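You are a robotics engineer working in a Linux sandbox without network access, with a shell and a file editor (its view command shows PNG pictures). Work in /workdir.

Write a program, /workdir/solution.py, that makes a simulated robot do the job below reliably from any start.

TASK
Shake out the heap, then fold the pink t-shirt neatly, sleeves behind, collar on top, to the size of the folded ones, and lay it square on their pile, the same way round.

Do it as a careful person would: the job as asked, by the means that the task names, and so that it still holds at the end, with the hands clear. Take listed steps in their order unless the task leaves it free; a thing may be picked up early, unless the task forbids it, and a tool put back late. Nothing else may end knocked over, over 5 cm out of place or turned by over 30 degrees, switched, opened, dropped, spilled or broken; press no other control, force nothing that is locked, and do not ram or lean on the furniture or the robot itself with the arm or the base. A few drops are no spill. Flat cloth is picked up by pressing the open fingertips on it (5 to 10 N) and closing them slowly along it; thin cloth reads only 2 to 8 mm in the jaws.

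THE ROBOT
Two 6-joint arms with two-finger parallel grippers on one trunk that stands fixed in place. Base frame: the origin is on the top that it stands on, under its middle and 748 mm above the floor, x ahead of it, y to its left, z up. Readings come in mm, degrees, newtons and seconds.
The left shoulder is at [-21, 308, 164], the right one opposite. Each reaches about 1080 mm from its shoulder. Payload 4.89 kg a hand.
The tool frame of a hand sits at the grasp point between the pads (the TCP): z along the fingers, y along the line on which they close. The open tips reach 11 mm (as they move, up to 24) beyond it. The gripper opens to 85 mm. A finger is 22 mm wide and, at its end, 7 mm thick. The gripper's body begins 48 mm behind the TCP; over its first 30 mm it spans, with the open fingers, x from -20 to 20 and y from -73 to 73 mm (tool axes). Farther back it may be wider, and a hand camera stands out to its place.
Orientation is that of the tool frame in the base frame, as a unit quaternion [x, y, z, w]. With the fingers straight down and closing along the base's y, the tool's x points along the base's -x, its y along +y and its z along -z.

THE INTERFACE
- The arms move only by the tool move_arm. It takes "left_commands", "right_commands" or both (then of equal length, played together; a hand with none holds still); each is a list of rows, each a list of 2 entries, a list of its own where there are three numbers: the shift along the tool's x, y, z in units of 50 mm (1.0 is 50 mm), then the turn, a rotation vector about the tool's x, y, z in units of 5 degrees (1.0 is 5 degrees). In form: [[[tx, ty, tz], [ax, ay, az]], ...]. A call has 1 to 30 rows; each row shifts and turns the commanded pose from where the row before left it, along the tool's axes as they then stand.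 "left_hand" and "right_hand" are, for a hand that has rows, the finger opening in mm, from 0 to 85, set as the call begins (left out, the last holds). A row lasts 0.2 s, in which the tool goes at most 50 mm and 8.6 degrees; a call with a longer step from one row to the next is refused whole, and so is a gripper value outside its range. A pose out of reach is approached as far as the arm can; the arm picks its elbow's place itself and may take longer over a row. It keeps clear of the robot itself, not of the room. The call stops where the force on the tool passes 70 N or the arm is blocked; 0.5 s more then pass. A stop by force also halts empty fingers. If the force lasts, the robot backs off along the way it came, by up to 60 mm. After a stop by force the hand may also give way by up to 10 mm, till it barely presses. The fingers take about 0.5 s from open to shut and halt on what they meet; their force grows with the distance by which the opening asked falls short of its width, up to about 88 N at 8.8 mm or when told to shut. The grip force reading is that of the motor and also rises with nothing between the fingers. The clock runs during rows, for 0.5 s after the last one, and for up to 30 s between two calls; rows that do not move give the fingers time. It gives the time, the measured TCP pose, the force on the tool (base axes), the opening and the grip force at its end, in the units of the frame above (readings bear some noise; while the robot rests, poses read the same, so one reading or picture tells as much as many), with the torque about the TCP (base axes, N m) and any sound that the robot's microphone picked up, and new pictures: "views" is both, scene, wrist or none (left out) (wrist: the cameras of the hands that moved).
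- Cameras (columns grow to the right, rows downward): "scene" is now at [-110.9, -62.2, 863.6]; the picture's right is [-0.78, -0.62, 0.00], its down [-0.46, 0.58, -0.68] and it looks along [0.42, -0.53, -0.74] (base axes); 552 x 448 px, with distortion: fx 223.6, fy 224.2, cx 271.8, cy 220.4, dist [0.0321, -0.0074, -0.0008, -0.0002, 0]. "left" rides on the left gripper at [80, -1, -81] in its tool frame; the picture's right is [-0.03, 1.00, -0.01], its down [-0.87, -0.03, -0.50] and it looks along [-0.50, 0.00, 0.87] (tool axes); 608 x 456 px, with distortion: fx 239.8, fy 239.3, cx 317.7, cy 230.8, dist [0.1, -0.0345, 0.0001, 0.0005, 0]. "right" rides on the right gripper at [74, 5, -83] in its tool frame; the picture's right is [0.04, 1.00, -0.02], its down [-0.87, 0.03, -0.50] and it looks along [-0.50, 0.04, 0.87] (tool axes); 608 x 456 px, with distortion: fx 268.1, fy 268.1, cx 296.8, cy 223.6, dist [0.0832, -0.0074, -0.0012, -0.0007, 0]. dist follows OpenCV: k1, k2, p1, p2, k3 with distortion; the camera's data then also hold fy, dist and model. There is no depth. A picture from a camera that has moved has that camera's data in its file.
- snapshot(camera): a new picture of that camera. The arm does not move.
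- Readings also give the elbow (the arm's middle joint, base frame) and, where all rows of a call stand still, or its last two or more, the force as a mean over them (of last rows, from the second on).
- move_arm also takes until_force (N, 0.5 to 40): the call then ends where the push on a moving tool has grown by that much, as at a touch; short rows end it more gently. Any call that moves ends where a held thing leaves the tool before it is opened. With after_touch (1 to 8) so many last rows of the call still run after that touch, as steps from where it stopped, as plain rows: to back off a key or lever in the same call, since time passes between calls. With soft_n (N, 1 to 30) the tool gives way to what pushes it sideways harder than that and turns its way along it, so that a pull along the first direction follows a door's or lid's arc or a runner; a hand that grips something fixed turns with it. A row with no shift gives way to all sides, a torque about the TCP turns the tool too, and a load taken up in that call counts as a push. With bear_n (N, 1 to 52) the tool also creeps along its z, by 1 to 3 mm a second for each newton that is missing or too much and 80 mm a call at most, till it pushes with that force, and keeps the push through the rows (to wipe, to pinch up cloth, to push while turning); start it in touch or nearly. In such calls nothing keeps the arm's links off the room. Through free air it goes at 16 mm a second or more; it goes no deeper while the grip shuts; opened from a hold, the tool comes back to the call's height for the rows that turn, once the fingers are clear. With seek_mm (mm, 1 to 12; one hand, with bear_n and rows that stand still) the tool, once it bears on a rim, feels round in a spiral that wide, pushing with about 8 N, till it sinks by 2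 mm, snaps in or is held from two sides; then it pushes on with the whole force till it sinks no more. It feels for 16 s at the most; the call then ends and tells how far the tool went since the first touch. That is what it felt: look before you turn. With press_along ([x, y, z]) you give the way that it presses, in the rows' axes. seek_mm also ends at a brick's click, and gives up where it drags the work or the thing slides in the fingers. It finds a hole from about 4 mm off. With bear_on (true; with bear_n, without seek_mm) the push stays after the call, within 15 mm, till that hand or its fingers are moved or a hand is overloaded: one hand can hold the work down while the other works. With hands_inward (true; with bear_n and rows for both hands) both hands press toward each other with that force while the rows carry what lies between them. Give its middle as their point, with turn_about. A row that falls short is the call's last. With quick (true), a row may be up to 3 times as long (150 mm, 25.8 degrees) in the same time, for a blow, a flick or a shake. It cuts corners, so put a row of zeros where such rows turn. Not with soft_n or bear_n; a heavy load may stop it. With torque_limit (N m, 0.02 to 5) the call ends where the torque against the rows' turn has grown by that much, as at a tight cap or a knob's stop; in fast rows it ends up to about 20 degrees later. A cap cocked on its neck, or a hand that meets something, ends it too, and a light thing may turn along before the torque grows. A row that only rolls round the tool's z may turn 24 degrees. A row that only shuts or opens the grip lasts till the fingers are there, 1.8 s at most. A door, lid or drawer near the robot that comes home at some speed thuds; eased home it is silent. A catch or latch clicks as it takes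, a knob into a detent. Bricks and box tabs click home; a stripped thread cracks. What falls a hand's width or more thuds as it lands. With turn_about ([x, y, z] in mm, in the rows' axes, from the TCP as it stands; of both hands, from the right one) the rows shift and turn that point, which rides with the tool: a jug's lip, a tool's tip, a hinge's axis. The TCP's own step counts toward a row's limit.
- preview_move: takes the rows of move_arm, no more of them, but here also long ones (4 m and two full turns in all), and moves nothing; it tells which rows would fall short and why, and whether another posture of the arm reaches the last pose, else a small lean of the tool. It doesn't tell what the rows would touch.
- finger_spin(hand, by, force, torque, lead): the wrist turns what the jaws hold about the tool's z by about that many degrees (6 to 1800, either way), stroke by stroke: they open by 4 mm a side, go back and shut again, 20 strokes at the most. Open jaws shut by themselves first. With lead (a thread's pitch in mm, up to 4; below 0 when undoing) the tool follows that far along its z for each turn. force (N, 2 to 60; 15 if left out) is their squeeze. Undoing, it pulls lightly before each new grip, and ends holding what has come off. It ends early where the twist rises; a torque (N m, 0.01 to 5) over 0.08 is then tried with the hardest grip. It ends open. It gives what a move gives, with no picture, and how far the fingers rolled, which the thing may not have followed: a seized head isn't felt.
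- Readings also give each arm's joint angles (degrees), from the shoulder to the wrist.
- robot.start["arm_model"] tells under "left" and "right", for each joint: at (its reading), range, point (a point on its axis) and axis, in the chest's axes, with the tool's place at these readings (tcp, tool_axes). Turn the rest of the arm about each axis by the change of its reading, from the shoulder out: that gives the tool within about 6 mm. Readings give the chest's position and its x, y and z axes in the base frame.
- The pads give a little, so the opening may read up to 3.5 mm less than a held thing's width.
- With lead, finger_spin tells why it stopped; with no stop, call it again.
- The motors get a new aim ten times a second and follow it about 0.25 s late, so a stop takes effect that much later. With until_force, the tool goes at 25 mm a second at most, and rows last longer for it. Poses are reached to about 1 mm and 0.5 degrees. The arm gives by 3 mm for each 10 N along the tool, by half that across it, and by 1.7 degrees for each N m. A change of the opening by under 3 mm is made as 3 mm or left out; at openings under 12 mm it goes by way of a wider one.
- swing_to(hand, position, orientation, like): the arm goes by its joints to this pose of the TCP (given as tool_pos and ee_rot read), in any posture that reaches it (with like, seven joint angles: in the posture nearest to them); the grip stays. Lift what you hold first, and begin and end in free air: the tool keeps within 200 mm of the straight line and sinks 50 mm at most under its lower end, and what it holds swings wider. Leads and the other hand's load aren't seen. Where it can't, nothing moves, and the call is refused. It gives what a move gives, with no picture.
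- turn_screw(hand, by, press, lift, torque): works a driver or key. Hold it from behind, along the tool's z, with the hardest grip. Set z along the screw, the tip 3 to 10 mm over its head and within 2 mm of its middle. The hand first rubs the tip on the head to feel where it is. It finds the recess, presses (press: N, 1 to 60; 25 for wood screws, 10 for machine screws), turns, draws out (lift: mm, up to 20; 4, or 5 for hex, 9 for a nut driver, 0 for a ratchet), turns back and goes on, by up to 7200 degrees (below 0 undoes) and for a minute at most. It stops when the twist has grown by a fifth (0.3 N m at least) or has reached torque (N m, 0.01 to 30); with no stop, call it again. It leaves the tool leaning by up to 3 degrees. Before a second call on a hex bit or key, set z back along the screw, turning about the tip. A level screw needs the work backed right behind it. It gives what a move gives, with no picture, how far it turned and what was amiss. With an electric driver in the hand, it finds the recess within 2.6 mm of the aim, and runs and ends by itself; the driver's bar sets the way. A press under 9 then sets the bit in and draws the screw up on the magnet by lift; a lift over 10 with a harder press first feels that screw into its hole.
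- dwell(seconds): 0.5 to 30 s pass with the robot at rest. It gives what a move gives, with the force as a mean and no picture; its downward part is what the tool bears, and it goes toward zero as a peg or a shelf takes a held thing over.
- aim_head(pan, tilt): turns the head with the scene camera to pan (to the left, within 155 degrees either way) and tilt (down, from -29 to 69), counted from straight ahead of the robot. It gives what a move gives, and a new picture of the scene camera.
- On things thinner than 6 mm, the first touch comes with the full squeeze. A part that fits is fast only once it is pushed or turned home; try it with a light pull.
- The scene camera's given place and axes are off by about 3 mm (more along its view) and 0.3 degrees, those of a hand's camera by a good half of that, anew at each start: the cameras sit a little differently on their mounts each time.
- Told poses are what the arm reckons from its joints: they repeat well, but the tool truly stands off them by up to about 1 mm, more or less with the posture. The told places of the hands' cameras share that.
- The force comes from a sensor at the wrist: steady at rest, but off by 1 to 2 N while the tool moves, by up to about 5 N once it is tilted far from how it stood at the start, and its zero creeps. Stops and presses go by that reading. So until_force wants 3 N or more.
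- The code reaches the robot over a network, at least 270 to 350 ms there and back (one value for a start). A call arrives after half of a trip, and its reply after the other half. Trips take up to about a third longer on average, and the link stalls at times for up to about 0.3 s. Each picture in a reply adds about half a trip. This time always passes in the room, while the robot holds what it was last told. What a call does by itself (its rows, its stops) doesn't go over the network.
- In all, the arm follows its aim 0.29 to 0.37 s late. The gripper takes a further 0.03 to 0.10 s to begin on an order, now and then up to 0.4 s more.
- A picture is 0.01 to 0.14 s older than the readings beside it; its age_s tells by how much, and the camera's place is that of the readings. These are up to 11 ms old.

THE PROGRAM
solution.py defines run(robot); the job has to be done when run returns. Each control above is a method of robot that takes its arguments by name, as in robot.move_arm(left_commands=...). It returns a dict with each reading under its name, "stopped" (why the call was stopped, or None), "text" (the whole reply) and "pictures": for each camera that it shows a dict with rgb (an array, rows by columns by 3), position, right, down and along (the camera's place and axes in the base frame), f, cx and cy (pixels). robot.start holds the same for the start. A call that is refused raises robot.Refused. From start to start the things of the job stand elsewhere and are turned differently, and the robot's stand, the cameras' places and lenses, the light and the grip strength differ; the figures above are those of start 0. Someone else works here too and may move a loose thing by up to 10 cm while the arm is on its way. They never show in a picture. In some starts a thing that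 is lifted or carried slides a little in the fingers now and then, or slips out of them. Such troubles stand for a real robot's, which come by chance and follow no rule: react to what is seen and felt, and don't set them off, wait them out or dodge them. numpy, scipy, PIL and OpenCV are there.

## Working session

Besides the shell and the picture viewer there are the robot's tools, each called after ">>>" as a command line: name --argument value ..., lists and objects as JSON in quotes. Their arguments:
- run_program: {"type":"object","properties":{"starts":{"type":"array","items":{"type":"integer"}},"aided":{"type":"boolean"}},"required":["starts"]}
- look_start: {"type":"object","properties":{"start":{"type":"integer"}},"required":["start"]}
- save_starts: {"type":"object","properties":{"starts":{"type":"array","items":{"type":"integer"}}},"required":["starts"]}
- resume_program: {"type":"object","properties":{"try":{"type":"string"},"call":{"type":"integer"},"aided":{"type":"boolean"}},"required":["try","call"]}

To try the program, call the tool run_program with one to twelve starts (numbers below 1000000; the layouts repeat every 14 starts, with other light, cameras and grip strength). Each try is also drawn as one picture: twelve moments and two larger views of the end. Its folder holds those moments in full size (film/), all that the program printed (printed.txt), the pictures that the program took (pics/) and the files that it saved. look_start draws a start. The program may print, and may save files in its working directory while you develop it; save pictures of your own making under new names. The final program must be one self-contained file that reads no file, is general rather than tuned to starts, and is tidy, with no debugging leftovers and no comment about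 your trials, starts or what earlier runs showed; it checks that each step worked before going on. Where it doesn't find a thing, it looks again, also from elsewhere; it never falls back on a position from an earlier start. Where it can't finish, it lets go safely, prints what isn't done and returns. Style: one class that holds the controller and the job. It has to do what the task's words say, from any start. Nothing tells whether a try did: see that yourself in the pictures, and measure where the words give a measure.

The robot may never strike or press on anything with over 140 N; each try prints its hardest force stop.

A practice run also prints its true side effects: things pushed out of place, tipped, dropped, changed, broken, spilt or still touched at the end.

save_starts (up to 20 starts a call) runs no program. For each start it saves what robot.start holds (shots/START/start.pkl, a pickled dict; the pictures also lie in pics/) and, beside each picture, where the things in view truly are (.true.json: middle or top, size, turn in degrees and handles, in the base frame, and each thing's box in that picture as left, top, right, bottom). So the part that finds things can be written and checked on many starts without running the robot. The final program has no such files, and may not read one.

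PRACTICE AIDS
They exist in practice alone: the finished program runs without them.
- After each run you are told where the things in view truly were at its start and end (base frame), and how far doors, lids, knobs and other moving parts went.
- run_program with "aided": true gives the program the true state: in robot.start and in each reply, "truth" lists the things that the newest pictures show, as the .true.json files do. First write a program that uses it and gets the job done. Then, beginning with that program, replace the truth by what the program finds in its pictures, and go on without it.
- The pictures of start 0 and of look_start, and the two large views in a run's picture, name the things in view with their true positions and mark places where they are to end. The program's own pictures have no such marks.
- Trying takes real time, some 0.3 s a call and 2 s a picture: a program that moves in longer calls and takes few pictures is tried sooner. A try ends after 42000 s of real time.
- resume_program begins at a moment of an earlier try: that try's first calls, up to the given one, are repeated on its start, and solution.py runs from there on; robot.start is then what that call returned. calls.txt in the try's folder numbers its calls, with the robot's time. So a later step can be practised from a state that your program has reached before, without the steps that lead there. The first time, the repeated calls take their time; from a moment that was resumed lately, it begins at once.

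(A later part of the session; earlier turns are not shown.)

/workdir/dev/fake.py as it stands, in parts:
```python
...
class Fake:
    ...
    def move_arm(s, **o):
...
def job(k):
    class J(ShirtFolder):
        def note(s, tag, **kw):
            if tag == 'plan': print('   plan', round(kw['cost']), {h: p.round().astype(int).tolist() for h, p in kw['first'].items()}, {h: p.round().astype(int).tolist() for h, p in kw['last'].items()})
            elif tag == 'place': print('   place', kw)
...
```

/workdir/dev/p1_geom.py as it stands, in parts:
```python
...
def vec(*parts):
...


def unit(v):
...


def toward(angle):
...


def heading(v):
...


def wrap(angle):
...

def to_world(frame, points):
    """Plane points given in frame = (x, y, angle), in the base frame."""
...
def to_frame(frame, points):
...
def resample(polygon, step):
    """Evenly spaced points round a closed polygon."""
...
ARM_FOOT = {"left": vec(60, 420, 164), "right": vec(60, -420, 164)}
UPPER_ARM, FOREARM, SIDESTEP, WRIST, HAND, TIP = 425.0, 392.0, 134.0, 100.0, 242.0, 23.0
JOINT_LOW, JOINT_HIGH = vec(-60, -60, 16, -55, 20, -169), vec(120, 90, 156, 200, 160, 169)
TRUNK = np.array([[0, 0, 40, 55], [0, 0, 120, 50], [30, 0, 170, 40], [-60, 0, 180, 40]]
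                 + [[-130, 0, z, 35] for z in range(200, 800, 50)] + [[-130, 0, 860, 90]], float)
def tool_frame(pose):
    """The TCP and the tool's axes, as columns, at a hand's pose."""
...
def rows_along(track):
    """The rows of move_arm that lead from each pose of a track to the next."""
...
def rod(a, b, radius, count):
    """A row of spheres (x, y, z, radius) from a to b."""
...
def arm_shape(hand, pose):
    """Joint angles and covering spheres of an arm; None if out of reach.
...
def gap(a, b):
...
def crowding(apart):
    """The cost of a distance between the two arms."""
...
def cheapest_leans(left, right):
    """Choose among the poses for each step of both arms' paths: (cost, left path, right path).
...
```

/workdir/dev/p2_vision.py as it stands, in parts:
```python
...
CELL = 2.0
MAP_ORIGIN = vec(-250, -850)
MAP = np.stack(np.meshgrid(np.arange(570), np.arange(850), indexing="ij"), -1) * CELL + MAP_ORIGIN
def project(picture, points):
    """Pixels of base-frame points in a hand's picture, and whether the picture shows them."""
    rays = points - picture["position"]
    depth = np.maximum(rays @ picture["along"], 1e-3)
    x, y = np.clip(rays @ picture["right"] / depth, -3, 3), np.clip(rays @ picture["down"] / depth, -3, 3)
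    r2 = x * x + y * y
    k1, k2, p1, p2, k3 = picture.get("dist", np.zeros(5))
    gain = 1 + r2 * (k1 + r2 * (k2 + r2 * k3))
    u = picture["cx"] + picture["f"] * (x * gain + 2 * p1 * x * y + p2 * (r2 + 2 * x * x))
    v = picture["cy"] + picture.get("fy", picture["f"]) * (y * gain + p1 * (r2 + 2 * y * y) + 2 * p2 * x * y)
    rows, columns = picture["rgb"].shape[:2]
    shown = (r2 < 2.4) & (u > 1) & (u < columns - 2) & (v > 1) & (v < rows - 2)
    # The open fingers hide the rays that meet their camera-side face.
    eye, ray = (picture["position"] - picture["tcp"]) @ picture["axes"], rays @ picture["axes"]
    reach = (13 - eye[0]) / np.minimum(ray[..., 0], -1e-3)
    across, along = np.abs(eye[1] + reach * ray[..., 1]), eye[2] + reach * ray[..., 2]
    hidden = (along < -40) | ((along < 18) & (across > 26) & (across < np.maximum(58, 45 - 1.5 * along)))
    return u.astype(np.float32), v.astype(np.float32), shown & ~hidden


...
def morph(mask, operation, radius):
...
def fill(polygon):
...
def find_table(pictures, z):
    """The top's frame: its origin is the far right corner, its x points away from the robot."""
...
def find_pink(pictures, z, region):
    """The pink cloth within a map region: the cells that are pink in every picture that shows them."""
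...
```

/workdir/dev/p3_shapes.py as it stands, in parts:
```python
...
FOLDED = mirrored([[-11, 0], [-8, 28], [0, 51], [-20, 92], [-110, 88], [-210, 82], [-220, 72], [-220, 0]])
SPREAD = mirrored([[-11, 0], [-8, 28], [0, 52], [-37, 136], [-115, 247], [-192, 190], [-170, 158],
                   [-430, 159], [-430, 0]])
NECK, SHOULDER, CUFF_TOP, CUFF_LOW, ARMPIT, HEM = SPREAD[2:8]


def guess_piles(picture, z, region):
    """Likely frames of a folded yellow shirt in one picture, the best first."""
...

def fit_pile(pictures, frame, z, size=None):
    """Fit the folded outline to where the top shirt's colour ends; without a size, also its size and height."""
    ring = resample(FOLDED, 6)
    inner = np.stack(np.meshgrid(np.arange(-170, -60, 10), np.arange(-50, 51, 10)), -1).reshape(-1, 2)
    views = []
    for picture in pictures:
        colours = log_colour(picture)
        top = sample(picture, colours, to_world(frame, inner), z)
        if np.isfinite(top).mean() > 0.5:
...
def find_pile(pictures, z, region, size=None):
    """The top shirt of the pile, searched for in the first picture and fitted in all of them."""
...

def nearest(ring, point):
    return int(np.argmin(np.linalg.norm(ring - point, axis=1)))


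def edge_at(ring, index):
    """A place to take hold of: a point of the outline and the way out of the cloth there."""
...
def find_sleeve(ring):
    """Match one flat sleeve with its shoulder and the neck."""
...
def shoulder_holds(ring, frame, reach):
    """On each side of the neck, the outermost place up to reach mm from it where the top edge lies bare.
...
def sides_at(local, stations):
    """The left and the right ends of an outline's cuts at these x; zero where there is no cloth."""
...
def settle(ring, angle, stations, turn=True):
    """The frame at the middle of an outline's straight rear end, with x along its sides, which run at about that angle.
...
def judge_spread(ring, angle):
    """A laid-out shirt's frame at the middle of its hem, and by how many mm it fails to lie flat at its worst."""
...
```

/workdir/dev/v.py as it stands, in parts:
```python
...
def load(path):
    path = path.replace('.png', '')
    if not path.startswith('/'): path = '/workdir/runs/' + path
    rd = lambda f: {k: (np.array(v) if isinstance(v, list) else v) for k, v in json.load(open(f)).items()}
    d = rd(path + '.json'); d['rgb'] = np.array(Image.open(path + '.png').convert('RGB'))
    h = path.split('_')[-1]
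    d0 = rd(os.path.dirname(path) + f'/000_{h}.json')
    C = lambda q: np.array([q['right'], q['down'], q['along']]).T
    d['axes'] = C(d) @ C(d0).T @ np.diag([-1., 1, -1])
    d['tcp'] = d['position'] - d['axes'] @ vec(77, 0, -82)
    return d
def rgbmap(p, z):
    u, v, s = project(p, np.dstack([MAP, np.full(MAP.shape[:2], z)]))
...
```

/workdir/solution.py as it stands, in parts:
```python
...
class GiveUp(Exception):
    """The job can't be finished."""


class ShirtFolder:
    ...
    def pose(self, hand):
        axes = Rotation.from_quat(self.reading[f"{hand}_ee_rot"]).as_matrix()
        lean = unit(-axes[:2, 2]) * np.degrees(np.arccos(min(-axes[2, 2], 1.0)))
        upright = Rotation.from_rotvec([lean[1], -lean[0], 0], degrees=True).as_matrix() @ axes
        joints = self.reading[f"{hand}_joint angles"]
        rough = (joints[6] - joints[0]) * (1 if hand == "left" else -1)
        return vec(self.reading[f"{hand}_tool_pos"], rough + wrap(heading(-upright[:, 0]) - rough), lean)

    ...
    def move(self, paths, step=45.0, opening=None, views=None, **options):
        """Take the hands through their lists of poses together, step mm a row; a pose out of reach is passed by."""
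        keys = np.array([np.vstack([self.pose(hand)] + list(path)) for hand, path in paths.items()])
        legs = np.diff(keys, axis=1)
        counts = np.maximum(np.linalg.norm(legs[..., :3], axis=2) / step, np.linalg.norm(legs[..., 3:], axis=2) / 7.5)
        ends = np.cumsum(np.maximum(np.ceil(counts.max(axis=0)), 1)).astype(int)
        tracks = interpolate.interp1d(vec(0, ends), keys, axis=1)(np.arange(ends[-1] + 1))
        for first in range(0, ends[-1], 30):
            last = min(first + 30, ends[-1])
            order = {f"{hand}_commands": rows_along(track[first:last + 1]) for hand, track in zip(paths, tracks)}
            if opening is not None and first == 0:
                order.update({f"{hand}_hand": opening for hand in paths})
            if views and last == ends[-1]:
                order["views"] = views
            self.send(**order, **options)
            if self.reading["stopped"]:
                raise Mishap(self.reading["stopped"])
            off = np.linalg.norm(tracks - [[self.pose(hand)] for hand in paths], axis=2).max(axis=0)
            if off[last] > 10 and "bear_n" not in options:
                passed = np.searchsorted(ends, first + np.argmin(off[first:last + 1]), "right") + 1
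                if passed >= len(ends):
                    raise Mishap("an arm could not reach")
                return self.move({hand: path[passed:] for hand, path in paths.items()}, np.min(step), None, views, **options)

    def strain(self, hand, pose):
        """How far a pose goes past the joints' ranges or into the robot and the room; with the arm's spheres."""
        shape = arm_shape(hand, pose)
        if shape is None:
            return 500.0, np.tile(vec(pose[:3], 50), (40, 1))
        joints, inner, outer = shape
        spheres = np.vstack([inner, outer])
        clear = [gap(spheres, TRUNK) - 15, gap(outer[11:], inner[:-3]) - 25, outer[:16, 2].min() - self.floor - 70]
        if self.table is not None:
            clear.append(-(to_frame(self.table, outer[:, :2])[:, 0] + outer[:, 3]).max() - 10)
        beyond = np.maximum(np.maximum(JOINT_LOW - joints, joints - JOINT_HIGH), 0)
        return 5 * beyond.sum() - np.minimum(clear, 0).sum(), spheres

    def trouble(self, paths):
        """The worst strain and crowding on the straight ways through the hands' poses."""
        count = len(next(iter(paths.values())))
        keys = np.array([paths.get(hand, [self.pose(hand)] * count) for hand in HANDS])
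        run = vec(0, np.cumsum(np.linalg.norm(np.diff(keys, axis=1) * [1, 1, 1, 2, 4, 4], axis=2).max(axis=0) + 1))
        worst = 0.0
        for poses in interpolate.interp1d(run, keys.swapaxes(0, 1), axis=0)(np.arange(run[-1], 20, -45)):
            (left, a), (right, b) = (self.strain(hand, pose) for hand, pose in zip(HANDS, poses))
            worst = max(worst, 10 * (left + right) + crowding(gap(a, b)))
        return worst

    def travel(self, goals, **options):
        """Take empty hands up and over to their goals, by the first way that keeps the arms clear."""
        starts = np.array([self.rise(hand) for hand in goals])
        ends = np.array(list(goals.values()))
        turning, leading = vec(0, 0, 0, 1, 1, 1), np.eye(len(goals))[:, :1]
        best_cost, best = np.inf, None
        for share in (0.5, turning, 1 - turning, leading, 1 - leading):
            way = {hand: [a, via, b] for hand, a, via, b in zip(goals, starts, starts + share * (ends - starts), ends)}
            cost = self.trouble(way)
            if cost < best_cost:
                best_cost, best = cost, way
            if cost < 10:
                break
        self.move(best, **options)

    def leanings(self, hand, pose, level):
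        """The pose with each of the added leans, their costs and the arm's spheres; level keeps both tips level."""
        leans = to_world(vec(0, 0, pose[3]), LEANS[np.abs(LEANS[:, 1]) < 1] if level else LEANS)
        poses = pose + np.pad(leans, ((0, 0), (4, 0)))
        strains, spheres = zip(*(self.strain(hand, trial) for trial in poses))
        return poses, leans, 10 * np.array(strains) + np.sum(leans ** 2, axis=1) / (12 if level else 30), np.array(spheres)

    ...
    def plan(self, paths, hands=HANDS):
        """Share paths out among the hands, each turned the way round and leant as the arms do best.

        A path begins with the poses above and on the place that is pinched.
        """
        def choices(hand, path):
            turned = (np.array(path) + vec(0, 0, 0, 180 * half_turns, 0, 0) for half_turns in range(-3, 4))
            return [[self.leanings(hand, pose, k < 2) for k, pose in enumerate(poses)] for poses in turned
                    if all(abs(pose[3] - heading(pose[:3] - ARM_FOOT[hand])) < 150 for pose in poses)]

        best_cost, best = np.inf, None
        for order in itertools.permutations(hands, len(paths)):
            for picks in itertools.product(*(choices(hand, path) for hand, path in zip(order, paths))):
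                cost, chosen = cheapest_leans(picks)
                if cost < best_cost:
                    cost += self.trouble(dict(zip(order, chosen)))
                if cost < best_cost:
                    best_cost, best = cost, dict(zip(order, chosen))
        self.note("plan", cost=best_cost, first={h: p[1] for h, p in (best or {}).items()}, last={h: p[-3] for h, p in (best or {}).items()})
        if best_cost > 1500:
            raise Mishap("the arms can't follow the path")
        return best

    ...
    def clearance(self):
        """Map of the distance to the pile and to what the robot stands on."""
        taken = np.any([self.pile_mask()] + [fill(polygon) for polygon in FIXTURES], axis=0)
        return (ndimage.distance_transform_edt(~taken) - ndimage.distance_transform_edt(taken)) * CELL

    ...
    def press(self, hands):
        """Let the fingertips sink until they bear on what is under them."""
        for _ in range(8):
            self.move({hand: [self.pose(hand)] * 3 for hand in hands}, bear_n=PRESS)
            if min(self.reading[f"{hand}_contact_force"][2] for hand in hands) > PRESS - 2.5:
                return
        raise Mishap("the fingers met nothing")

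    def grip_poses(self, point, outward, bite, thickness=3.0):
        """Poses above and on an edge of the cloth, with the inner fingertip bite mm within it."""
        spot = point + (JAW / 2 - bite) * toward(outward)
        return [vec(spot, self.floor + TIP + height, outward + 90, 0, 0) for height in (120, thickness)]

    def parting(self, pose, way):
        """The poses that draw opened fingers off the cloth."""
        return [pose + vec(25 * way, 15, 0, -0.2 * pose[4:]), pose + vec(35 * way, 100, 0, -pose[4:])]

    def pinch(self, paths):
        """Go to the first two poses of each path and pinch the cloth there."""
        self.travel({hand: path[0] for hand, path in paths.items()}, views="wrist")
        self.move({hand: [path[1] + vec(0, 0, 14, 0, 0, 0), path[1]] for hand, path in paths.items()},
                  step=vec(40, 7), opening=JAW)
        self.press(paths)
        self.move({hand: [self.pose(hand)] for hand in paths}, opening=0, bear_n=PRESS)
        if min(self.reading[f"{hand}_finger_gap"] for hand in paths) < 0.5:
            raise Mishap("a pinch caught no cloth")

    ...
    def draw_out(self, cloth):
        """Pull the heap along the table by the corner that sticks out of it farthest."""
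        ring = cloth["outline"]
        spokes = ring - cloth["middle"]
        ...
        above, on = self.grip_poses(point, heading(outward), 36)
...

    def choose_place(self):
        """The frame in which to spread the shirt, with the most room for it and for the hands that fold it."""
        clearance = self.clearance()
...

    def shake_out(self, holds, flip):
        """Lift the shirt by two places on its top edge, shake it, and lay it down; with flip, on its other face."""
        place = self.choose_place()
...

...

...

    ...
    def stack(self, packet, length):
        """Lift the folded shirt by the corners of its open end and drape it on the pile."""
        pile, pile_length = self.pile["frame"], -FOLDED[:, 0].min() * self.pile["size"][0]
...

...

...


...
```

```bash
cd /workdir/dev && cat > p5_job.py <<'EOF'


# ---------------------------------------------------------------- the job

OPEN, JAW, AJAR = 85.0, 40.0, 30.0  # finger openings: to look, to pinch, to let go
PRESS = 7.0
LEANS = np.array([vec(0, 0)] + [lean * toward(way) for lean in (10, 21, 33, 45) for way in range(0, 360, 30)])
LEFT_PARKED = vec(30, 120, 680, 0, 0, 0)
LOOKOUTS = [(vec(320, 120, 500, 0, 27, 0), vec(373, -330, 500, 0, 18, 0)),
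            (vec(330, 40, 430, 0, 30, 0), vec(400, -480, 480, 0, 10, 0)),
            (vec(400, 260, 520, 0, 20, 0), vec(400, -150, 520, 0, 10, 0))]
FIXTURES = [np.array([[-40, y - 102], [165, y - 102], [165, y + 102], [-40, y + 102]]) for y in (420, -420)]
FIXTURES.append(np.array([[-170, -55], [70, -55], [70, 55], [-170, 55]]))
P = dict(reach1=85, reach=125, bite=22, cuff=32, lean=40, arc=0.8, peg=17, low=75, end=0, taut=2, back=450, shake=80, carry=32, over=10, tilt=25, hemgrip=27, hlean=30, hbite=18, span=66, accept=2)


class Mishap(Exception):
    """A step did not work; the shirt has to be spread out anew."""


class Moved(Exception):
    """The shirt no longer lies where it was seen."""


class GiveUp(Exception):
    """The job can't be finished."""


class ShirtFolder:
    def __init__(self, robot):
        self.robot = robot
        self.reading = robot.start
        self.floor = -4.0    # height of the table's top
        self.table = None    # frame of the table's top
        self.pile = None     # frame, size and height of the pile's top shirt
        self.place = None    # frame of the neck of the spread shirt
        self.shirt = None    # where the shirt is expected
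        self.angle = None    # the way from its hem to its collar, once it is spread

    # ------------------------------------------------------------ moving

    def pose(self, hand):
        axes = Rotation.from_quat(self.reading[f"{hand}_ee_rot"]).as_matrix()
        lean = unit(-axes[:2, 2]) * np.degrees(np.arccos(min(-axes[2, 2], 1.0)))
        upright = Rotation.from_rotvec([lean[1], -lean[0], 0], degrees=True).as_matrix() @ axes
        joints = self.reading[f"{hand}_joint angles"]
        rough = (joints[6] - joints[0]) * (1 if hand == "left" else -1)
        yaw = rough + wrap(heading(-upright[:, 0]) - rough)
        return vec(self.reading[f"{hand}_tool_pos"] + TIP * axes[:, 2], yaw, lean)

    def holds(self, hand):
        return 0.5 < self.reading[f"{hand}_finger_gap"] < 15

    def send(self, **order):
        try:
            self.reading = self.robot.move_arm(**order)
        except self.robot.Refused as refusal:
            raise Mishap(f"a move was refused ({refusal})") from refusal
        if self.reading["stopped"]:
            raise Mishap(self.reading["stopped"])

    def move(self, paths, step=44.0, opening=None, views=None, **options):
        """Take the hands through their lists of poses together, step mm a row; a pose out of reach is passed by."""
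        keys = np.array([np.vstack([self.pose(hand), *path]) for hand, path in paths.items()])
        legs = np.diff(keys, axis=1)
        counts = np.maximum(np.linalg.norm(legs[..., :3], axis=2) / step, np.linalg.norm(legs[..., 3:], axis=2) / 7)
        ends = np.cumsum(np.maximum(np.ceil(counts.max(axis=0)), 1)).astype(int)
        tracks = interpolate.interp1d(vec(0, ends), keys, axis=1)(np.arange(ends[-1] + 1))
        for first in range(0, ends[-1], 30):
            last = min(first + 30, ends[-1])
            order = {f"{hand}_commands": rows_along(track[first:last + 1]) for hand, track in zip(paths, tracks)}
            if opening is not None and first == 0:
                order.update({f"{hand}_hand": opening for hand in paths})
            if views and last == ends[-1]:
                order["views"] = views
            self.send(**order, **options)
            off = np.linalg.norm(tracks - [[self.pose(hand)] for hand in paths], axis=2).max(axis=0)
            if off[last] > 12 and "bear_n" not in options:
                passed = np.searchsorted(ends, first + np.argmin(off[first:last + 1]), "right") + 1
                if passed >= len(ends):
                    raise Mishap("an arm could not reach")
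                rest = {hand: path[passed:] for hand, path in paths.items()}
                return self.move(rest, np.min(step), None, views, **options)

    def strain(self, hand, pose):
        """How far a pose goes past the joints' ranges or into the robot and the room; with the arm's spheres."""
        shape = arm_shape(hand, pose)
        if shape is None:
            return 500.0, rod(pose[:3], pose[:3], 50, 40)
        joints, inner, outer = shape
        spheres = np.vstack([inner, outer])
        hanging = rod(pose[:3], pose[:3] * [1, 1, 0], 36, 12)
        clear = [gap(spheres, TRUNK) - 15, gap(outer[11:], inner[:-3]) - 25, gap(hanging, inner[4:6]),
                 outer[:16, 2].min() - self.floor - 70]
        if self.table is not None:
            clear.append(-(to_frame(self.table, outer[:, :2])[:, 0] + outer[:, 3]).max() - 10)
        beyond = np.maximum(np.maximum(JOINT_LOW - joints, joints - JOINT_HIGH), 0)
        return 5 * beyond.sum() - np.minimum(clear, 0).sum(), spheres

    def trouble(self, paths):
        """The worst strain and crowding on the straight ways through the hands' poses."""
        count = len(next(iter(paths.values())))
        keys = np.array([paths.get(hand, [self.pose(hand)] * count) for hand in HANDS])
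        run = vec(0, np.cumsum(np.linalg.norm(np.diff(keys, axis=1) * [1, 1, 1, 2, 4, 4], axis=2).max(axis=0) + 1))
        worst = 0.0
        for poses in interpolate.interp1d(run, keys.swapaxes(0, 1), axis=0)(np.arange(run[-1], 20, -45)):
            (left, a), (right, b) = (self.strain(hand, pose) for hand, pose in zip(HANDS, poses))
            worst = max(worst, 10 * (left + right) + crowding(gap(a, b)))
        return worst

    def rise(self, hand, height=130.0):
        pose = self.pose(hand)
        pose[2] = max(pose[2], self.floor + height)
        return pose

    def travel(self, goals, **options):
        """Take empty hands up and over to their goals, by the first way that keeps the arms clear."""
        starts = np.array([self.rise(hand) for hand in goals])
        ends = np.array(list(goals.values()))
        turning, leading = vec(0, 0, 0, 1, 1, 1), np.eye(len(goals))[:, :1]
        best_cost, best = np.inf, None
        for share in (0.5, turning, 1 - turning, leading, 1 - leading):
            way = {hand: [a, via, b] for hand, a, via, b in zip(goals, starts, starts + share * (ends - starts), ends)}
            cost = self.trouble(way)
            if cost < best_cost:
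                best_cost, best = cost, way
            if cost < 10:
                break
        self.move(best, **options)

    def leanings(self, hand, pose, level=False):
        """The pose with each of the added leans, their costs and the arm's spheres; level keeps both tips level."""
        leans = to_world(vec(0, 0, pose[3]), LEANS[np.abs(LEANS[:, 1]) < 1] if level else LEANS)
        poses = pose + np.pad(leans, ((0, 0), (4, 0)))
        strains, spheres = zip(*(self.strain(hand, trial) for trial in poses))
        return poses, 10 * np.array(strains) + np.sum(leans ** 2, axis=1) / (12 if level else 40), spheres

    def ease(self, hand, pose):
        poses, costs, _ = self.leanings(hand, pose)
        return poses[np.argmin(costs)]

    def turnings(self, hand, path):
        """The steps to choose from for each way round in which a hand can follow a path."""
        turned = (np.array(path) + vec(0, 0, 0, 180 * half_turns, 0, 0) for half_turns in range(-3, 4))
        return [[self.leanings(hand, pose, k < 2) for k, pose in enumerate(poses)] for poses in turned
                if all(abs(pose[3] - heading(pose[:3] - ARM_FOOT[hand])) < 150 for pose in poses)]

    def plan(self, paths):
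        """Share two paths out among the hands, or give one to the right hand, turned and leant as the arms do best.

        A path begins with the poses above and on the place that is pinched.
        """
        if len(paths) == 2:
            pairs = [pair for a, b in (paths, paths[::-1])
                     for pair in itertools.product(self.turnings("left", a), self.turnings("right", b))]
        else:
            idle = [part[:1] for part in self.leanings("left", self.pose("left"))]
            pairs = [([idle] * len(steps), steps) for steps in self.turnings("right", paths[0])]
        best_cost, best = np.inf, None
        for pair in pairs:
            cost, left, right = cheapest_leans(*pair)
            chosen = {"left": left, "right": right} if len(paths) == 2 else {"right": right}
            if cost < best_cost:
                cost += self.trouble(chosen)
            if cost < best_cost:
                best_cost, best = cost, chosen
        self.note("plan", cost=best_cost, paths=best)
        if best_cost > 1500:
            raise Mishap("the arms can't follow the path")
        return best

    # ------------------------------------------------------------ looking

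    def pictures(self):
        """The hands' pictures of the last move, each with its tool's frame."""
        return [dict(self.reading["pictures"][hand], tool=tool_frame(self.pose(hand)))
                for hand in HANDS if hand in self.reading["pictures"]]

    def top(self):
        local = to_frame(self.table, MAP)
        return (local[..., 0] < 4) & (local[..., 0] > -780) & (local[..., 1] > -4) & (local[..., 1] < 1100)

    def pile_mask(self):
        return fill(to_world(self.pile["frame"], FOLDED * self.pile["size"]))

    def pile_size(self):
        return self.pile["size"] * FOLDED_SIZE

    def pink_in(self, pictures, height=4.0):
        return find_pink(pictures, self.floor + height, self.top() & ~morph(self.pile_mask(), cv2.MORPH_DILATE, 18))

    def look(self, height=4.0):
        """Look at the shirt with both hands; where it isn't wholly in view, look again from elsewhere."""
        for elsewhere in (vec(400, -260), vec(400, 0), vec(400, 200), None):
            x, y = to_frame(self.table, self.shirt)
            x, y = np.clip(to_world(self.table, [min(x, -200), y]), [350, -260], [600, 200])
            self.travel({"left": self.ease("left", vec(x, y + 150, 430, -90, 0, 0)),
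                         "right": self.ease("right", vec(x, y - 150, 430, 90, 0, 0))}, opening=OPEN, views="wrist")
            cloth = self.pink_in(self.pictures(), height)
            self.note("look", cloth=cloth)
            expected, self.shirt = self.shirt, cloth["middle"] if cloth else elsewhere
            if cloth and (cloth["whole"] or np.linalg.norm(self.shirt - expected) < 50):
                return cloth
        raise GiveUp("the pink shirt is not to be seen on the table")

    def survey(self):
        """Find the table, the pile and the heap, and choose where to work."""
        for left, right in LOOKOUTS:
            self.travel({"left": left, "right": right}, opening=OPEN, views="wrist")
            pictures = self.pictures()
            self.table = find_table(pictures, self.floor)
            self.pile = find_pile(pictures[:1], self.floor + PILE_HEIGHT, self.top(), vec(1, 1))
            heap = self.pile and self.pink_in(pictures)
            if heap:
                self.shirt = heap["middle"]
                self.feel_table(heap)
                self.table = find_table(pictures, self.floor)
                if self.measure_pile():
                    self.place = self.choose_place()
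                    return
        raise GiveUp("the pink heap and the pile were not both found")

    def clearance(self):
        """Map of the distance to the pile and to what the robot stands on."""
        taken = np.any([self.pile_mask()] + [fill(polygon) for polygon in FIXTURES], axis=0)
        return (ndimage.distance_transform_edt(~taken) - ndimage.distance_transform_edt(taken)) * CELL

    def feel_table(self, heap):
        free = (self.clearance() > 90) & morph(self.top() & ~heap["mask"], cv2.MORPH_ERODE, 130)
        spot = MAP[free][nearest(MAP[free], vec(420, 0))]
        self.move({"left": [vec(330, 250, 500, 0, 0, 0)] * 2,
                   "right": [vec(spot, 180, 0, 0, 0), vec(spot, 15, 0, 0, 0)]}, opening=JAW)
        self.press(["right"])
        self.floor = self.pose("right")[2] + 2.5

    def view_pile(self):
        """Two pictures of the pile from the right hand."""
        middle = to_world(self.pile["frame"], [-FOLDED_SIZE[0] / 2, 0])
        self.travel({"right": self.rise("right", 230), "left": LEFT_PARKED}, opening=OPEN)
        pictures = []
        for offset, lean in ((vec(60, 10), vec(28, 0)), (vec(156, -86), vec(38, -10))):
            self.travel({"right": self.ease("right", vec(middle + offset, 270, 0, lean))}, views="wrist")
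            pictures += self.pictures()
        return pictures

    def measure_pile(self):
        pile = find_pile(self.view_pile(), self.floor + PILE_HEIGHT, self.top())
        self.note("pile", pile=pile, floor=self.floor)
        self.pile = pile or self.pile
        return pile is not None

    def choose_place(self):
        """The frame in which to spread the shirt, with the most room for it and for the hands that fold it."""
        clearance = self.clearance()
        body = np.vstack([resample(SPREAD, 30) * [1, 0.95], [HEM - [55, 5], (HEM - [55, 5]) * [1, -1]]])
        grips = np.array([p * [1, s] for p in (vec(-120, 212), vec(-410, 156), vec(-60, 168)) for s in (1, -1)])
        origins = np.stack(np.meshgrid(np.arange(250, 600, 10), np.arange(-480, -100, 10)), -1).reshape(-1, 1, 2)
        best_score, best = -np.inf, None
        for skew in range(-24, 25, 4):
            angle = self.table[2] - 90 + skew
            points = origins + to_world(vec(0, 0, angle), np.vstack([grips, body]))
            free = ndimage.map_coordinates(clearance, np.moveaxis((points - MAP_ORIGIN) / CELL, -1, 0), order=0)
            local, n = to_frame(self.table, points), len(grips)
            feet = np.hstack([np.linalg.norm(points[:, :n] - foot[:2], axis=2) for foot in ARM_FOOT.values()])
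            room = np.hstack([free[:, :n] - 55, free[:, n:] - 30, -local[:, :n, 0] - 80, local[..., 1] - 100,
                              (feet - 280) / 2, (900 - feet) / 2])
            score = -np.exp(-room / 15).sum(axis=1) - 0.01 * abs(skew)
            if score.max() > best_score:
                best_score, best = score.max(), vec(origins[np.argmax(score), 0], angle)
        return best

    # ------------------------------------------------------------ handling cloth

    def grip_poses(self, point, outward, bite):
        """Poses above and on an edge of the cloth, with the inner fingertip bite mm within it."""
        spot = point + (JAW / 2 - bite) * toward(outward)
        return [vec(spot, self.floor + height, outward + 90, 0, 0) for height in (120, 4)]

    def parting(self, pose, way):
        """The poses that draw opened fingers off the cloth."""
        return [pose + vec(25 * way, 15, 0, 0, 0), pose + vec(40 * way, 90, 0, -0.5 * pose[4:])]

    def press(self, hands):
        """Let the fingertips sink until they bear on what is under them."""
        for _ in range(8):
            self.move({hand: [self.pose(hand)] * 3 for hand in hands}, bear_n=PRESS)
            if min(self.reading[f"{hand}_contact_force"][2] for hand in hands) > PRESS - 2.5:
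                return
        raise Mishap("the fingers met nothing")

    def pinch(self, paths, cloth):
        """Pinch the cloth where the paths begin; a hand that catches nothing tries again farther in."""
        self.travel({hand: path[0] for hand, path in paths.items()}, opening=OPEN, views="wrist")
        self.note("hover", cloth=cloth, paths=paths)
        spots = {hand: path[1] for hand, path in paths.items()}
        for _ in range(3):
            self.move({hand: [spot + vec(0, 0, 18, 0, 0, 0), spot] for hand, spot in spots.items()},
                      step=vec(40, 7), opening=JAW)
            self.press(spots)
            self.move({hand: [self.pose(hand)] for hand in spots}, opening=0, bear_n=PRESS)
            spots = {hand: spot + vec(8 * unit(cloth["middle"] - spot[:2]), 0, 0, 0, 0)
                     for hand, spot in spots.items() if not self.holds(hand)}
            if not spots:
                return
            self.move({hand: [self.rise(hand, 50)] for hand in spots})
            self.move({hand: [self.pose(hand)] for hand in spots}, opening=JAW)
        raise Mishap("a pinch caught no cloth")

    def carry(self, paths, first, last, **options):
        """Follow a stretch of the paths, and make sure that the cloth came along."""
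        self.move({hand: path[first:last] for hand, path in paths.items()}, **options)
        if not all(self.holds(hand) for hand in paths):
            raise Mishap("the cloth slipped from the fingers")

    def let_go(self, paths):
        self.move({hand: [self.pose(hand), self.pose(hand), *path[-2:]] for hand, path in paths.items()},
                  step=25.0, opening=AJAR)

    # ------------------------------------------------------------ spreading

    def draw_out(self, cloth):
        """Pull the heap along the table by the corner that sticks out of it farthest."""
        ring = cloth["outline"]
        spokes = ring - cloth["middle"]
        point, outward = edge_at(ring, np.argmax(np.linalg.norm(spokes, axis=1) + 0.3 * spokes @ toward(30)))
        above, on = self.grip_poses(point, heading(outward), 37)
        pull = to_world(self.table, vec(-230, to_frame(self.table, point)[1] + 520)) - on[:2]
        path = [above, on] + [on + vec(share * pull, rise, 0, 0, 0) for share, rise in ((0.3, 70), (0.88, 70), (1, 14))]
        self.travel({"left": vec(350, 470, 430, -90, 0, 0)})
        paths = self.plan([path + self.parting(path[-1], unit(pull))])
        self.pinch(paths, cloth)
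        self.carry(paths, 2, -2, step=35.0)
        self.let_go(paths)
        self.shirt = on[:2] + pull - 230 * unit(pull)

    def shake_out(self, cloth, holds, flip):
        """Lift the shirt by two places on its top edge, shake it, and lay it down; with flip, on its other face."""
        ahead, mirror, paths = toward(self.place[2]), vec(1, -1 if flip else 1), []
        lopsided = (holds[0][2] + holds[1][2])[1] * mirror[1]
        for point, facing, spot in holds:
            above, on = self.grip_poses(point, facing, P["peg"])
            x, y = spot * mirror - [P["peg"] / 2, 0]
            y += np.sign(y) * P["taut"]
            yaw = on[3] + wrap(self.place[2] - facing + 180 * flip)
            path = [above, on, on + vec(-60 * toward(facing), 250, 0, 0, 0)]
            for back, aside, height in ((210, 0.5, 525 + x), (P["back"], 0.6, 435 + x), (P["back"] - 90, 0.9, 358 + x),
                                        (130, 1, P["low"] - 22), (0, 0, 14)):
                path.append(vec(to_world(self.place, [x - back, y - aside * lopsided]), self.floor + height, yaw, 0, 0))
            paths.append(path + self.parting(path[-1], ahead))
        paths = self.plan(paths)
        self.pinch(paths, cloth)
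        self.carry(paths, 2, 4)
        dips = vec(1, 1, 0, 0, 1, 1, 0, 0)[:, None] * vec(0, 0, P["shake"], 0, 0, 0)
        self.carry({hand: path[3] - dips for hand, path in paths.items()}, 0, None, step=140.0, quick=True)
        self.carry(paths, 4, -2, step=35.0)
        self.let_go(paths)
        self.shirt = to_world(self.place, [HEM[0] / 2, 0])

    def spread(self):
        """Shake the shirt out until it lies flat on its face."""
        lays = 0
        for _ in range(8):
            cloth = self.look()
            ring, face_up = cloth["outline"], cloth["print"] > 600
            if lays:
                frame, flaw = judge_spread(ring, self.place[2])
                self.note("flat", frame=frame, flaw=flaw)
                if flaw < P["accept"] + 3 * lays and not face_up:
                    self.angle = frame[2]
                    return cloth
                self.shake_out(cloth, shoulder_holds(ring, self.place, P["reach"]), face_up)
                lays += 1
                continue
            misfit, frame = find_sleeve(ring)
            self.note("sleeve", misfit=misfit, frame=frame)
            if misfit < 3.8 or cloth["area"] > 45000:
                self.shake_out(cloth, shoulder_holds(ring, frame, P["reach1"]), True)
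                lays += 1
            else:
                self.draw_out(cloth)
        raise GiveUp("the shirt would not lie flat")

    # ------------------------------------------------------------ folding

    def fold(self, cloth, grips, line, inward, height, lean):
        """Carry two places on the cloth's edge, each with its bite, over a line given by a point and the way across."""
        paths = []
        for point, bite in grips:
            above, on = self.grip_poses(point, heading(-inward), bite)
            arm = (line - on[:2]) @ inward
            arc = ((0.34, 0.45 * arm, 0.2), (0.9, 0.75 * arm, 0.5), (1.6, 0.45 * arm, 0.85), (2, 0, 1))
            path = [above, on] + [on + vec(share * arm * inward, max(rise, height), 0, tilt * lean * inward)
                                  for share, rise, tilt in arc]
            paths.append(path + self.parting(path[-1], inward))
        paths = self.plan(paths)
        self.pinch(paths, cloth)
        self.carry(paths, 2, -2, step=30.0)
        self.let_go(paths)

    def fold_side(self, cloth, side):
        """Fold one side in, with its sleeve: first the left one as the shirt lies, then the right."""
        half, stations = self.pile_size()[1] / 2, np.arange(50, 200, 10)
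        frame = settle(cloth["outline"], self.angle, stations, turn=False)
        local = to_frame(frame, cloth["outline"]) * [1, side]
        near, far = np.median(sides_at(local, stations), axis=1)
        # Pinching draws the shirt toward the hands, and the line with it.
        line = half + 13 if side > 0 else far + 2 * half + 10
        x = local[np.argmax(local @ [-1, 1]), 0] + P["hemgrip"]
        grips = [(local[np.argmax(local[:, 1])], P["cuff"]), (vec(x, sides_at(local, [x + 8])[0]), P["bite"])]
        self.fold(cloth, [(to_world(frame, point * [1, side]), bite) for point, bite in grips],
                  to_world(frame, [0, side * line]), -side * toward(self.angle + 90), 16, P["lean"])
        cloth = self.look()
        edge = sides_at(to_frame(frame, cloth["outline"]) * [1, side], np.arange(20, 390, 60))
        self.note("side", line=line, edge=edge[0], width=edge[0] - edge[1])
        return cloth

    def fold_in_half(self, cloth):
        """Lay the collar end over onto the hem."""
        ring = cloth["outline"]
        frame = settle(ring, self.angle, np.arange(40, 380, 10))
        grips = [(ring[nearest(ring, to_world(frame, [-HEM[0] - 10, y]))], P["hbite"]) for y in (P["span"], -P["span"])]
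        length = np.mean([to_frame(frame, point)[0] for point, _ in grips])
        self.note("strip", frame=frame, length=length)
        self.fold(cloth, grips, to_world(frame, [length / 2 + 5, 0]), -toward(frame[2]), 24, P["hlean"])
        self.angle, self.shirt = wrap(frame[2] + 180), to_world(frame, [length / 4, 0])
        return self.look(12)

    def stack(self, cloth):
        """Lift the folded shirt by the corners of its open end and drape it on the pile."""
        ring = hull(cloth["outline"])
        packet, pile = settle(ring, self.angle, np.arange(30, 170, 10)), self.pile["frame"]
        local, back, paths = to_frame(packet, ring), -toward(packet[2]), []
        start = -(self.pile_size()[0] + local[:, 0].max()) / 2
        self.note("packet", frame=packet, length=local[:, 0].max(), sides=sides_at(local, np.arange(20, 200, 40)))
        for y in (P["span"], -P["span"]):
            length = local[np.abs(local[:, 1] - y) < 10, 0].max()
            above, on = self.grip_poses(to_world(packet, [length, y]), packet[2], P["carry"])
            hang, yaw = length - 12, on[3] + wrap(pile[2] - packet[2])
            path = [above, on, on + vec(0.3 * hang * back, 0.6 * hang, 0, 0, 0), on + vec(0.7 * hang * back, hang + 90, 0, 0, 0)]
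            for along, height, tilt in ((P["over"], hang + 55, 0), (P["over"], hang + 8, 0), (0.35 * hang, 0.8 * hang, 0.3),
                                        (0.75 * hang, 0.42 * hang, 0.8), (hang, 8, 1)):
                path.append(vec(to_world(pile, [start + along, y]), self.pile["z"] + 8 + height, yaw,
                                tilt * P["tilt"] * toward(pile[2])))
            path.insert(4, (path[3] + path[4]) / 2)
            paths.append(path + self.parting(path[-1], toward(pile[2])))
        paths = self.plan(paths)
        self.pinch(paths, cloth)
        self.carry(paths, 2, 4, step=30.0)
        self.carry(paths, 4, 6, step=25.0)
        self.carry(paths, 6, -2, step=20.0)
        self.let_go(paths)
EOF
python3 - <<'EOF'
s=open('p3_shapes.py').read()
s=s.replace("NECK, SHOULDER, CUFF_TOP, CUFF_LOW, ARMPIT, HEM = SPREAD[2:8]\n","NECK, SHOULDER, CUFF_TOP, CUFF_LOW, ARMPIT, HEM = SPREAD[2:8]\nFOLDED_SIZE = vec(220, 176)\nPILE_HEIGHT = 28.0\n")
s=s.replace("def nearest(",'''def hull(ring):
    return resample(cv2.convexHull(ring.astype(np.float32))[:, 0].astype(float), CELL)


def nearest(''')
open('p3_shapes.py','w').write(s)
s=open('p2_vision.py').read()
s=s.replace('''    eye, ray = (picture["position"] - picture["tcp"]) @ picture["axes"], rays @ picture["axes"]''','''    tcp, axes = picture["tool"]
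    eye, ray = (picture["position"] - tcp) @ axes, rays @ axes''')
open('p2_vision.py','w').write(s)
s=open('v.py').read()
s=s.replace("    return d\ndef rgbmap","    d['tool'] = d['tcp'], d['axes']\n    return d\n_project = project\ndef project(p, q):\n    if 'tool' not in p: p['tool'] = p['tcp'], p['axes']\n    return _project(p, q)\ndef rgbmap")
open('v.py','w').write(s)
s=open('fake.py').read()
s=s.replace("print('   plan', round(kw['cost']), {h: p.round().astype(int).tolist() for h, p in kw['first'].items()}, {h: p.round().astype(int).tolist() for h, p in kw['last'].items()})","""
                print('   plan', sys._getframe(2).f_code.co_name, round(kw['cost']))
                if os.environ.get('V') and kw['paths']: print(np.hstack(list(kw['paths'].values())).round().astype(int))""")
open('fake.py','w').write(s)
EOF
cat > dry.py <<'EOF'
from fake import *
def cl(frame, poly):
    ring = resample(to_world(frame, poly), CELL); return dict(outline=ring, middle=ring.mean(0), whole=True, area=1e5, print=0, mask=fill(ring))
box = lambda a, b, c, d: np.array([[a, c], [b, c], [b, d], [a, d]], float)
for k in map(int, sys.argv[1:]):
    t0 = time.time()
    j, heap = job(k); now = [heap]
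    j.pink_in = lambda *a: now[0]
    j.pictures = lambda: []
    j.place = f = j.choose_place(); print('start', k, j.pile['frame'], f); j.shirt = heap['middle']
    try:
        if not os.environ.get('END'):
            j.travel(dict(zip(HANDS, LOOKOUTS[0])))
            j.feel_table(heap); j.floor = -4; j.view_pile()
            j.look(); j.draw_out(heap); m = j.shirt; j.look()
            fr = vec(m + [-110, 100], 150); now[0] = cl(f, SPREAD)
            j.shake_out(heap, [(to_world(fr, p), 150, vec(*p)) for p in ((-35, 130), (-18, -92))], True); j.look()
            j.shake_out(heap, [(to_world(f, p), f[2] + t, vec(*p)) for p, t in (((-56, 163), 30), ((-56, -163), -10))], False); j.look()
            j.angle = f[2]
            c = now[0]; now[0] = cl(f, np.minimum(SPREAD, [999, 88]) + [0, 13]); j.fold_side(c, 1)
            c = now[0]; now[0] = cl(f, box(-430, -7, -83, 93)); j.fold_side(c, -1)
        else:
            j.angle = f[2]; now[0] = cl(f, box(-430, -7, -83, 93)); j.shirt = now[0]['middle']; j.look()
        c = now[0]; now[0] = cl(f, box(-422, -210, -83, 93)); j.fold_in_half(c)
        j.view_pile(); j.look()
        j.stack(now[0]); j.look(); j.view_pile()
    except Mishap as e: print('   MISHAP', e)
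    print('  time', round(time.time() - t0))
EOF
cat > dryall.sh <<'EOF'
#!/bin/bash
cd /workdir/dev; export OMP_NUM_THREADS=1; (python3 dry.py 0 1 2 3 4 5 6 > /workdir/tmp/o1 2>&1 &  python3 dry.py 7 8 9 10 11 12 13 > /workdir/tmp/o2 2>&1; wait); cat /workdir/tmp/o1 /workdir/tmp/o2 | tr -s ' ' | tr '\n' ';' | sed 's/start/\nstart/g; s/ plan//g; s/array//g' | cut -c1-420
EOF
chmod +x dryall.sh; ./dryall.sh
```

```text
start 0 [213.7 168.5 -9.4] [ 310. -240. -112.]; draw_out 0; shake_out 370; WARN carry shake_out 0 2 ; shake_out 52; fold 50; fold 50; fold 121; stack 152; time 9;
start 1 [205.4 224.8 1.1] [ 330. -220. -106.8]; draw_out 0; shake_out 231; WARN carry shake_out 0 16 ; shake_out 41; fold 50; fold 50; fold 125; stack 491; WARN carry stack 31 37 ('left', ([ 98.1, 288.7, 154. , -88.9, 7.3, -9.4]), ([ 22.4, -56.8, 141.7, 74.5, 95.9, -65.9])); time 9;
start 2 [216.1 270.6 39.6] [ 350. -240. -107.2]; draw_out 0; shake_out 139; WARN carry shake_out 0 25 ; shake_out 54; WARN carry shake_out 1 94 ('right', ([660.1, 202.4, 366.5, -17.3, -20.5, -4.6]), ([40. , 46.8, 24.3, 90. , 99.5, 55.7])); fold 50; fold 50; fold 130; stack 524; WARN carry stack 20 29 ('left', ([146.3, 298.5, 70.4, -50.4, 21.2, -7.4]), ([ 6.3, -37.3, 149.7, 90.5, 94.9, -43.1])); WARN let_go stack 3 32
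start 3 [277.5 109.7 -28.3] [ 310. -280. -120.8]; draw_out 0; shake_out 464; WARN carry shake_out 0 -5 ; shake_out 74; fold 50; fold 50; fold 144; stack 138; time 9;
start 4 [208.7 210.4 -3.8] [ 320. -230. -108.2]; draw_out 0; shake_out 315; WARN carry shake_out 0 8 ; shake_out 48; fold 50; fold 50; fold 125; WARN travel look 16 61 ('right', ([533.1, 186.2, 126. , 161.8, 12.2, 20.9]), ([ 44.2, 66.4, 12.8, 55.8, 96.3, -116.2])); stack 233; WARN carry stack 6 39 ('left', ([177.1, 278.7, 70.4, -93.8, 18.1, 0.5]), ([ 1.4, -36.7, 149.4, 94.7, 89. , -92.5])); time 9;
start 5 [204.7 256.9 41.5] [ 290. -230. -117.]; draw_out 0; shake_out 468; WARN carry shake_out 0 -9 ; shake_out 54; fold 50; fold 70; WARN pinch fold 3 178 ('right', ([144.8, -27.4, 83.3, 63. , -0. , 0. ]), ([ 58.3, -4.3, 131.9, 127.7, 90. , -4.7])); fold 125; stack 979; WARN carry stack 27 -4 ('left', ([131.9, 280.6, 74.5, -48.5, 36.3, 5.8]), ([ -5. , -28.9, 147.8, 82.2, 87.6, -54.2])); WARN let_go stack 20 20 ('le
start 6 [301.3 34.9 -1.4] [ 400. -330. -105.8]; draw_out 0; shake_out 154; WARN carry shake_out 0 25 ; shake_out 89; fold 522; WARN travel pinch 7 159 ('right', ([ 650.4, -281.9, 126.5, -99.2, -5.5, -19.5]), ([ -8.6, 15.8, 105.2, 123.7, 69.9, 91. ])); WARN travel pinch 12 164 ('right', ([ 657.1, -282.2, 116. , -105.8, -5.7, -20.2]), ([ -8.9, 17.4, 105.2, 125.2, 69.2, 97.4])); WARN pinch fold 12 164 ('right', ([ 657.1
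start 7 [211.6 222.9 5.1] [ 330. -230. -107.8]; draw_out 0; shake_out 317; WARN carry shake_out 0 7 ; shake_out 46; fold 50; fold 50; fold 125; stack 248; WARN carry stack 7 33 ('left', ([100.1, 279.3, 154. , -84.9, 5.5, -9.8]), ([ 27.7, -54.4, 141.6, 77.7, 96.1, -56.7])); time 9;
start 8 [178.3 199.1 84.4] [ 400. -290. -105.]; draw_out 0; shake_out 217; WARN carry shake_out 0 18 ; shake_out 36; WARN travel look 3 56 ('left', ([ 565.7, -309. , 126. , -15. , -0. , 0. ]), ([46.6, 66.3, 15.5, 81.8, 90. , 31.6])); fold 69; fold 50; fold 132; stack 203; time 10;
start 9 [223.8 216.1 2.3] [ 330. -230. -108.2]; draw_out 0; shake_out 317; WARN carry shake_out 0 7 ; shake_out 45; fold 50; fold 50; fold 125; stack 219; WARN carry stack 6 39 ('left', ([185.1, 280.6, 70.4, -87.7, 17.9, 2.5]), ([ -1.6, -36.6, 149.4, 94.8, 88.1, -89.6])); time 9;
start 10 [210.9 183.4 8.4] [ 350. -240. -103.8]; draw_out 0; shake_out 154; WARN carry shake_out 0 22 ; shake_out 38; fold 50; fold 50; fold 127; stack 156; WARN carry stack 1 50 ('left', ([165.6, 243.4, 70.4, -81.6, 14. , 3.1]), ([ 9. , -39.3, 150.6, 97.9, 84.8, -73.2])); time 8;
start 11 [121.6 196.7 4.6] [ 300. -260. -96.]; draw_out 16; shake_out 57; shake_out 92; fold 217; WARN travel pinch 3 208 ('right', ([ 545.3, -169.4, 116. , 84. , -2.2, -20.9]), ([ 2.7, 8.5, 116.9, 128.6, 69.3, -80.7])); WARN pinch fold 3 245 ('right', ([ 545.3, -169.4, -0. , 84. , -2.2, -20.9]), ([ 2.7, 21.2, 123.1, 147.7, 69.3, -80.7])); WARN press pinch 3 245 ('right', ([ 545.3, -169.4, -0. , 84. , -2.2, -20.9]), 
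start 12 [152.8 164.1 -9.9] [ 320. -240. -104.2]; draw_out 0; shake_out 163; WARN carry shake_out 0 22 ; shake_out 38; fold 50; fold 50; fold 127; stack 216; WARN carry stack 6 44 ('left', ([128.7, 235.3, 70.4, -99.9, 14.3, -1.5]), ([ 20. , -39.8, 150.6, 96.9, 86.5, -80.3])); time 9;
start 13 [281. 267.3 33.2] [ 320. -240. -119.2]; draw_out 0; shake_out 260; WARN carry shake_out 0 14 ; shake_out 45; fold 50; fold 50; fold 125; stack 190; WARN carry stack 7 50 ('left', ([206.3, 297.3, 85.6, -56.8, 12.4, 4.5]), ([ -9.5, -43.2, 149.2, 93. , 87.6, -66.5])); time 10;
```

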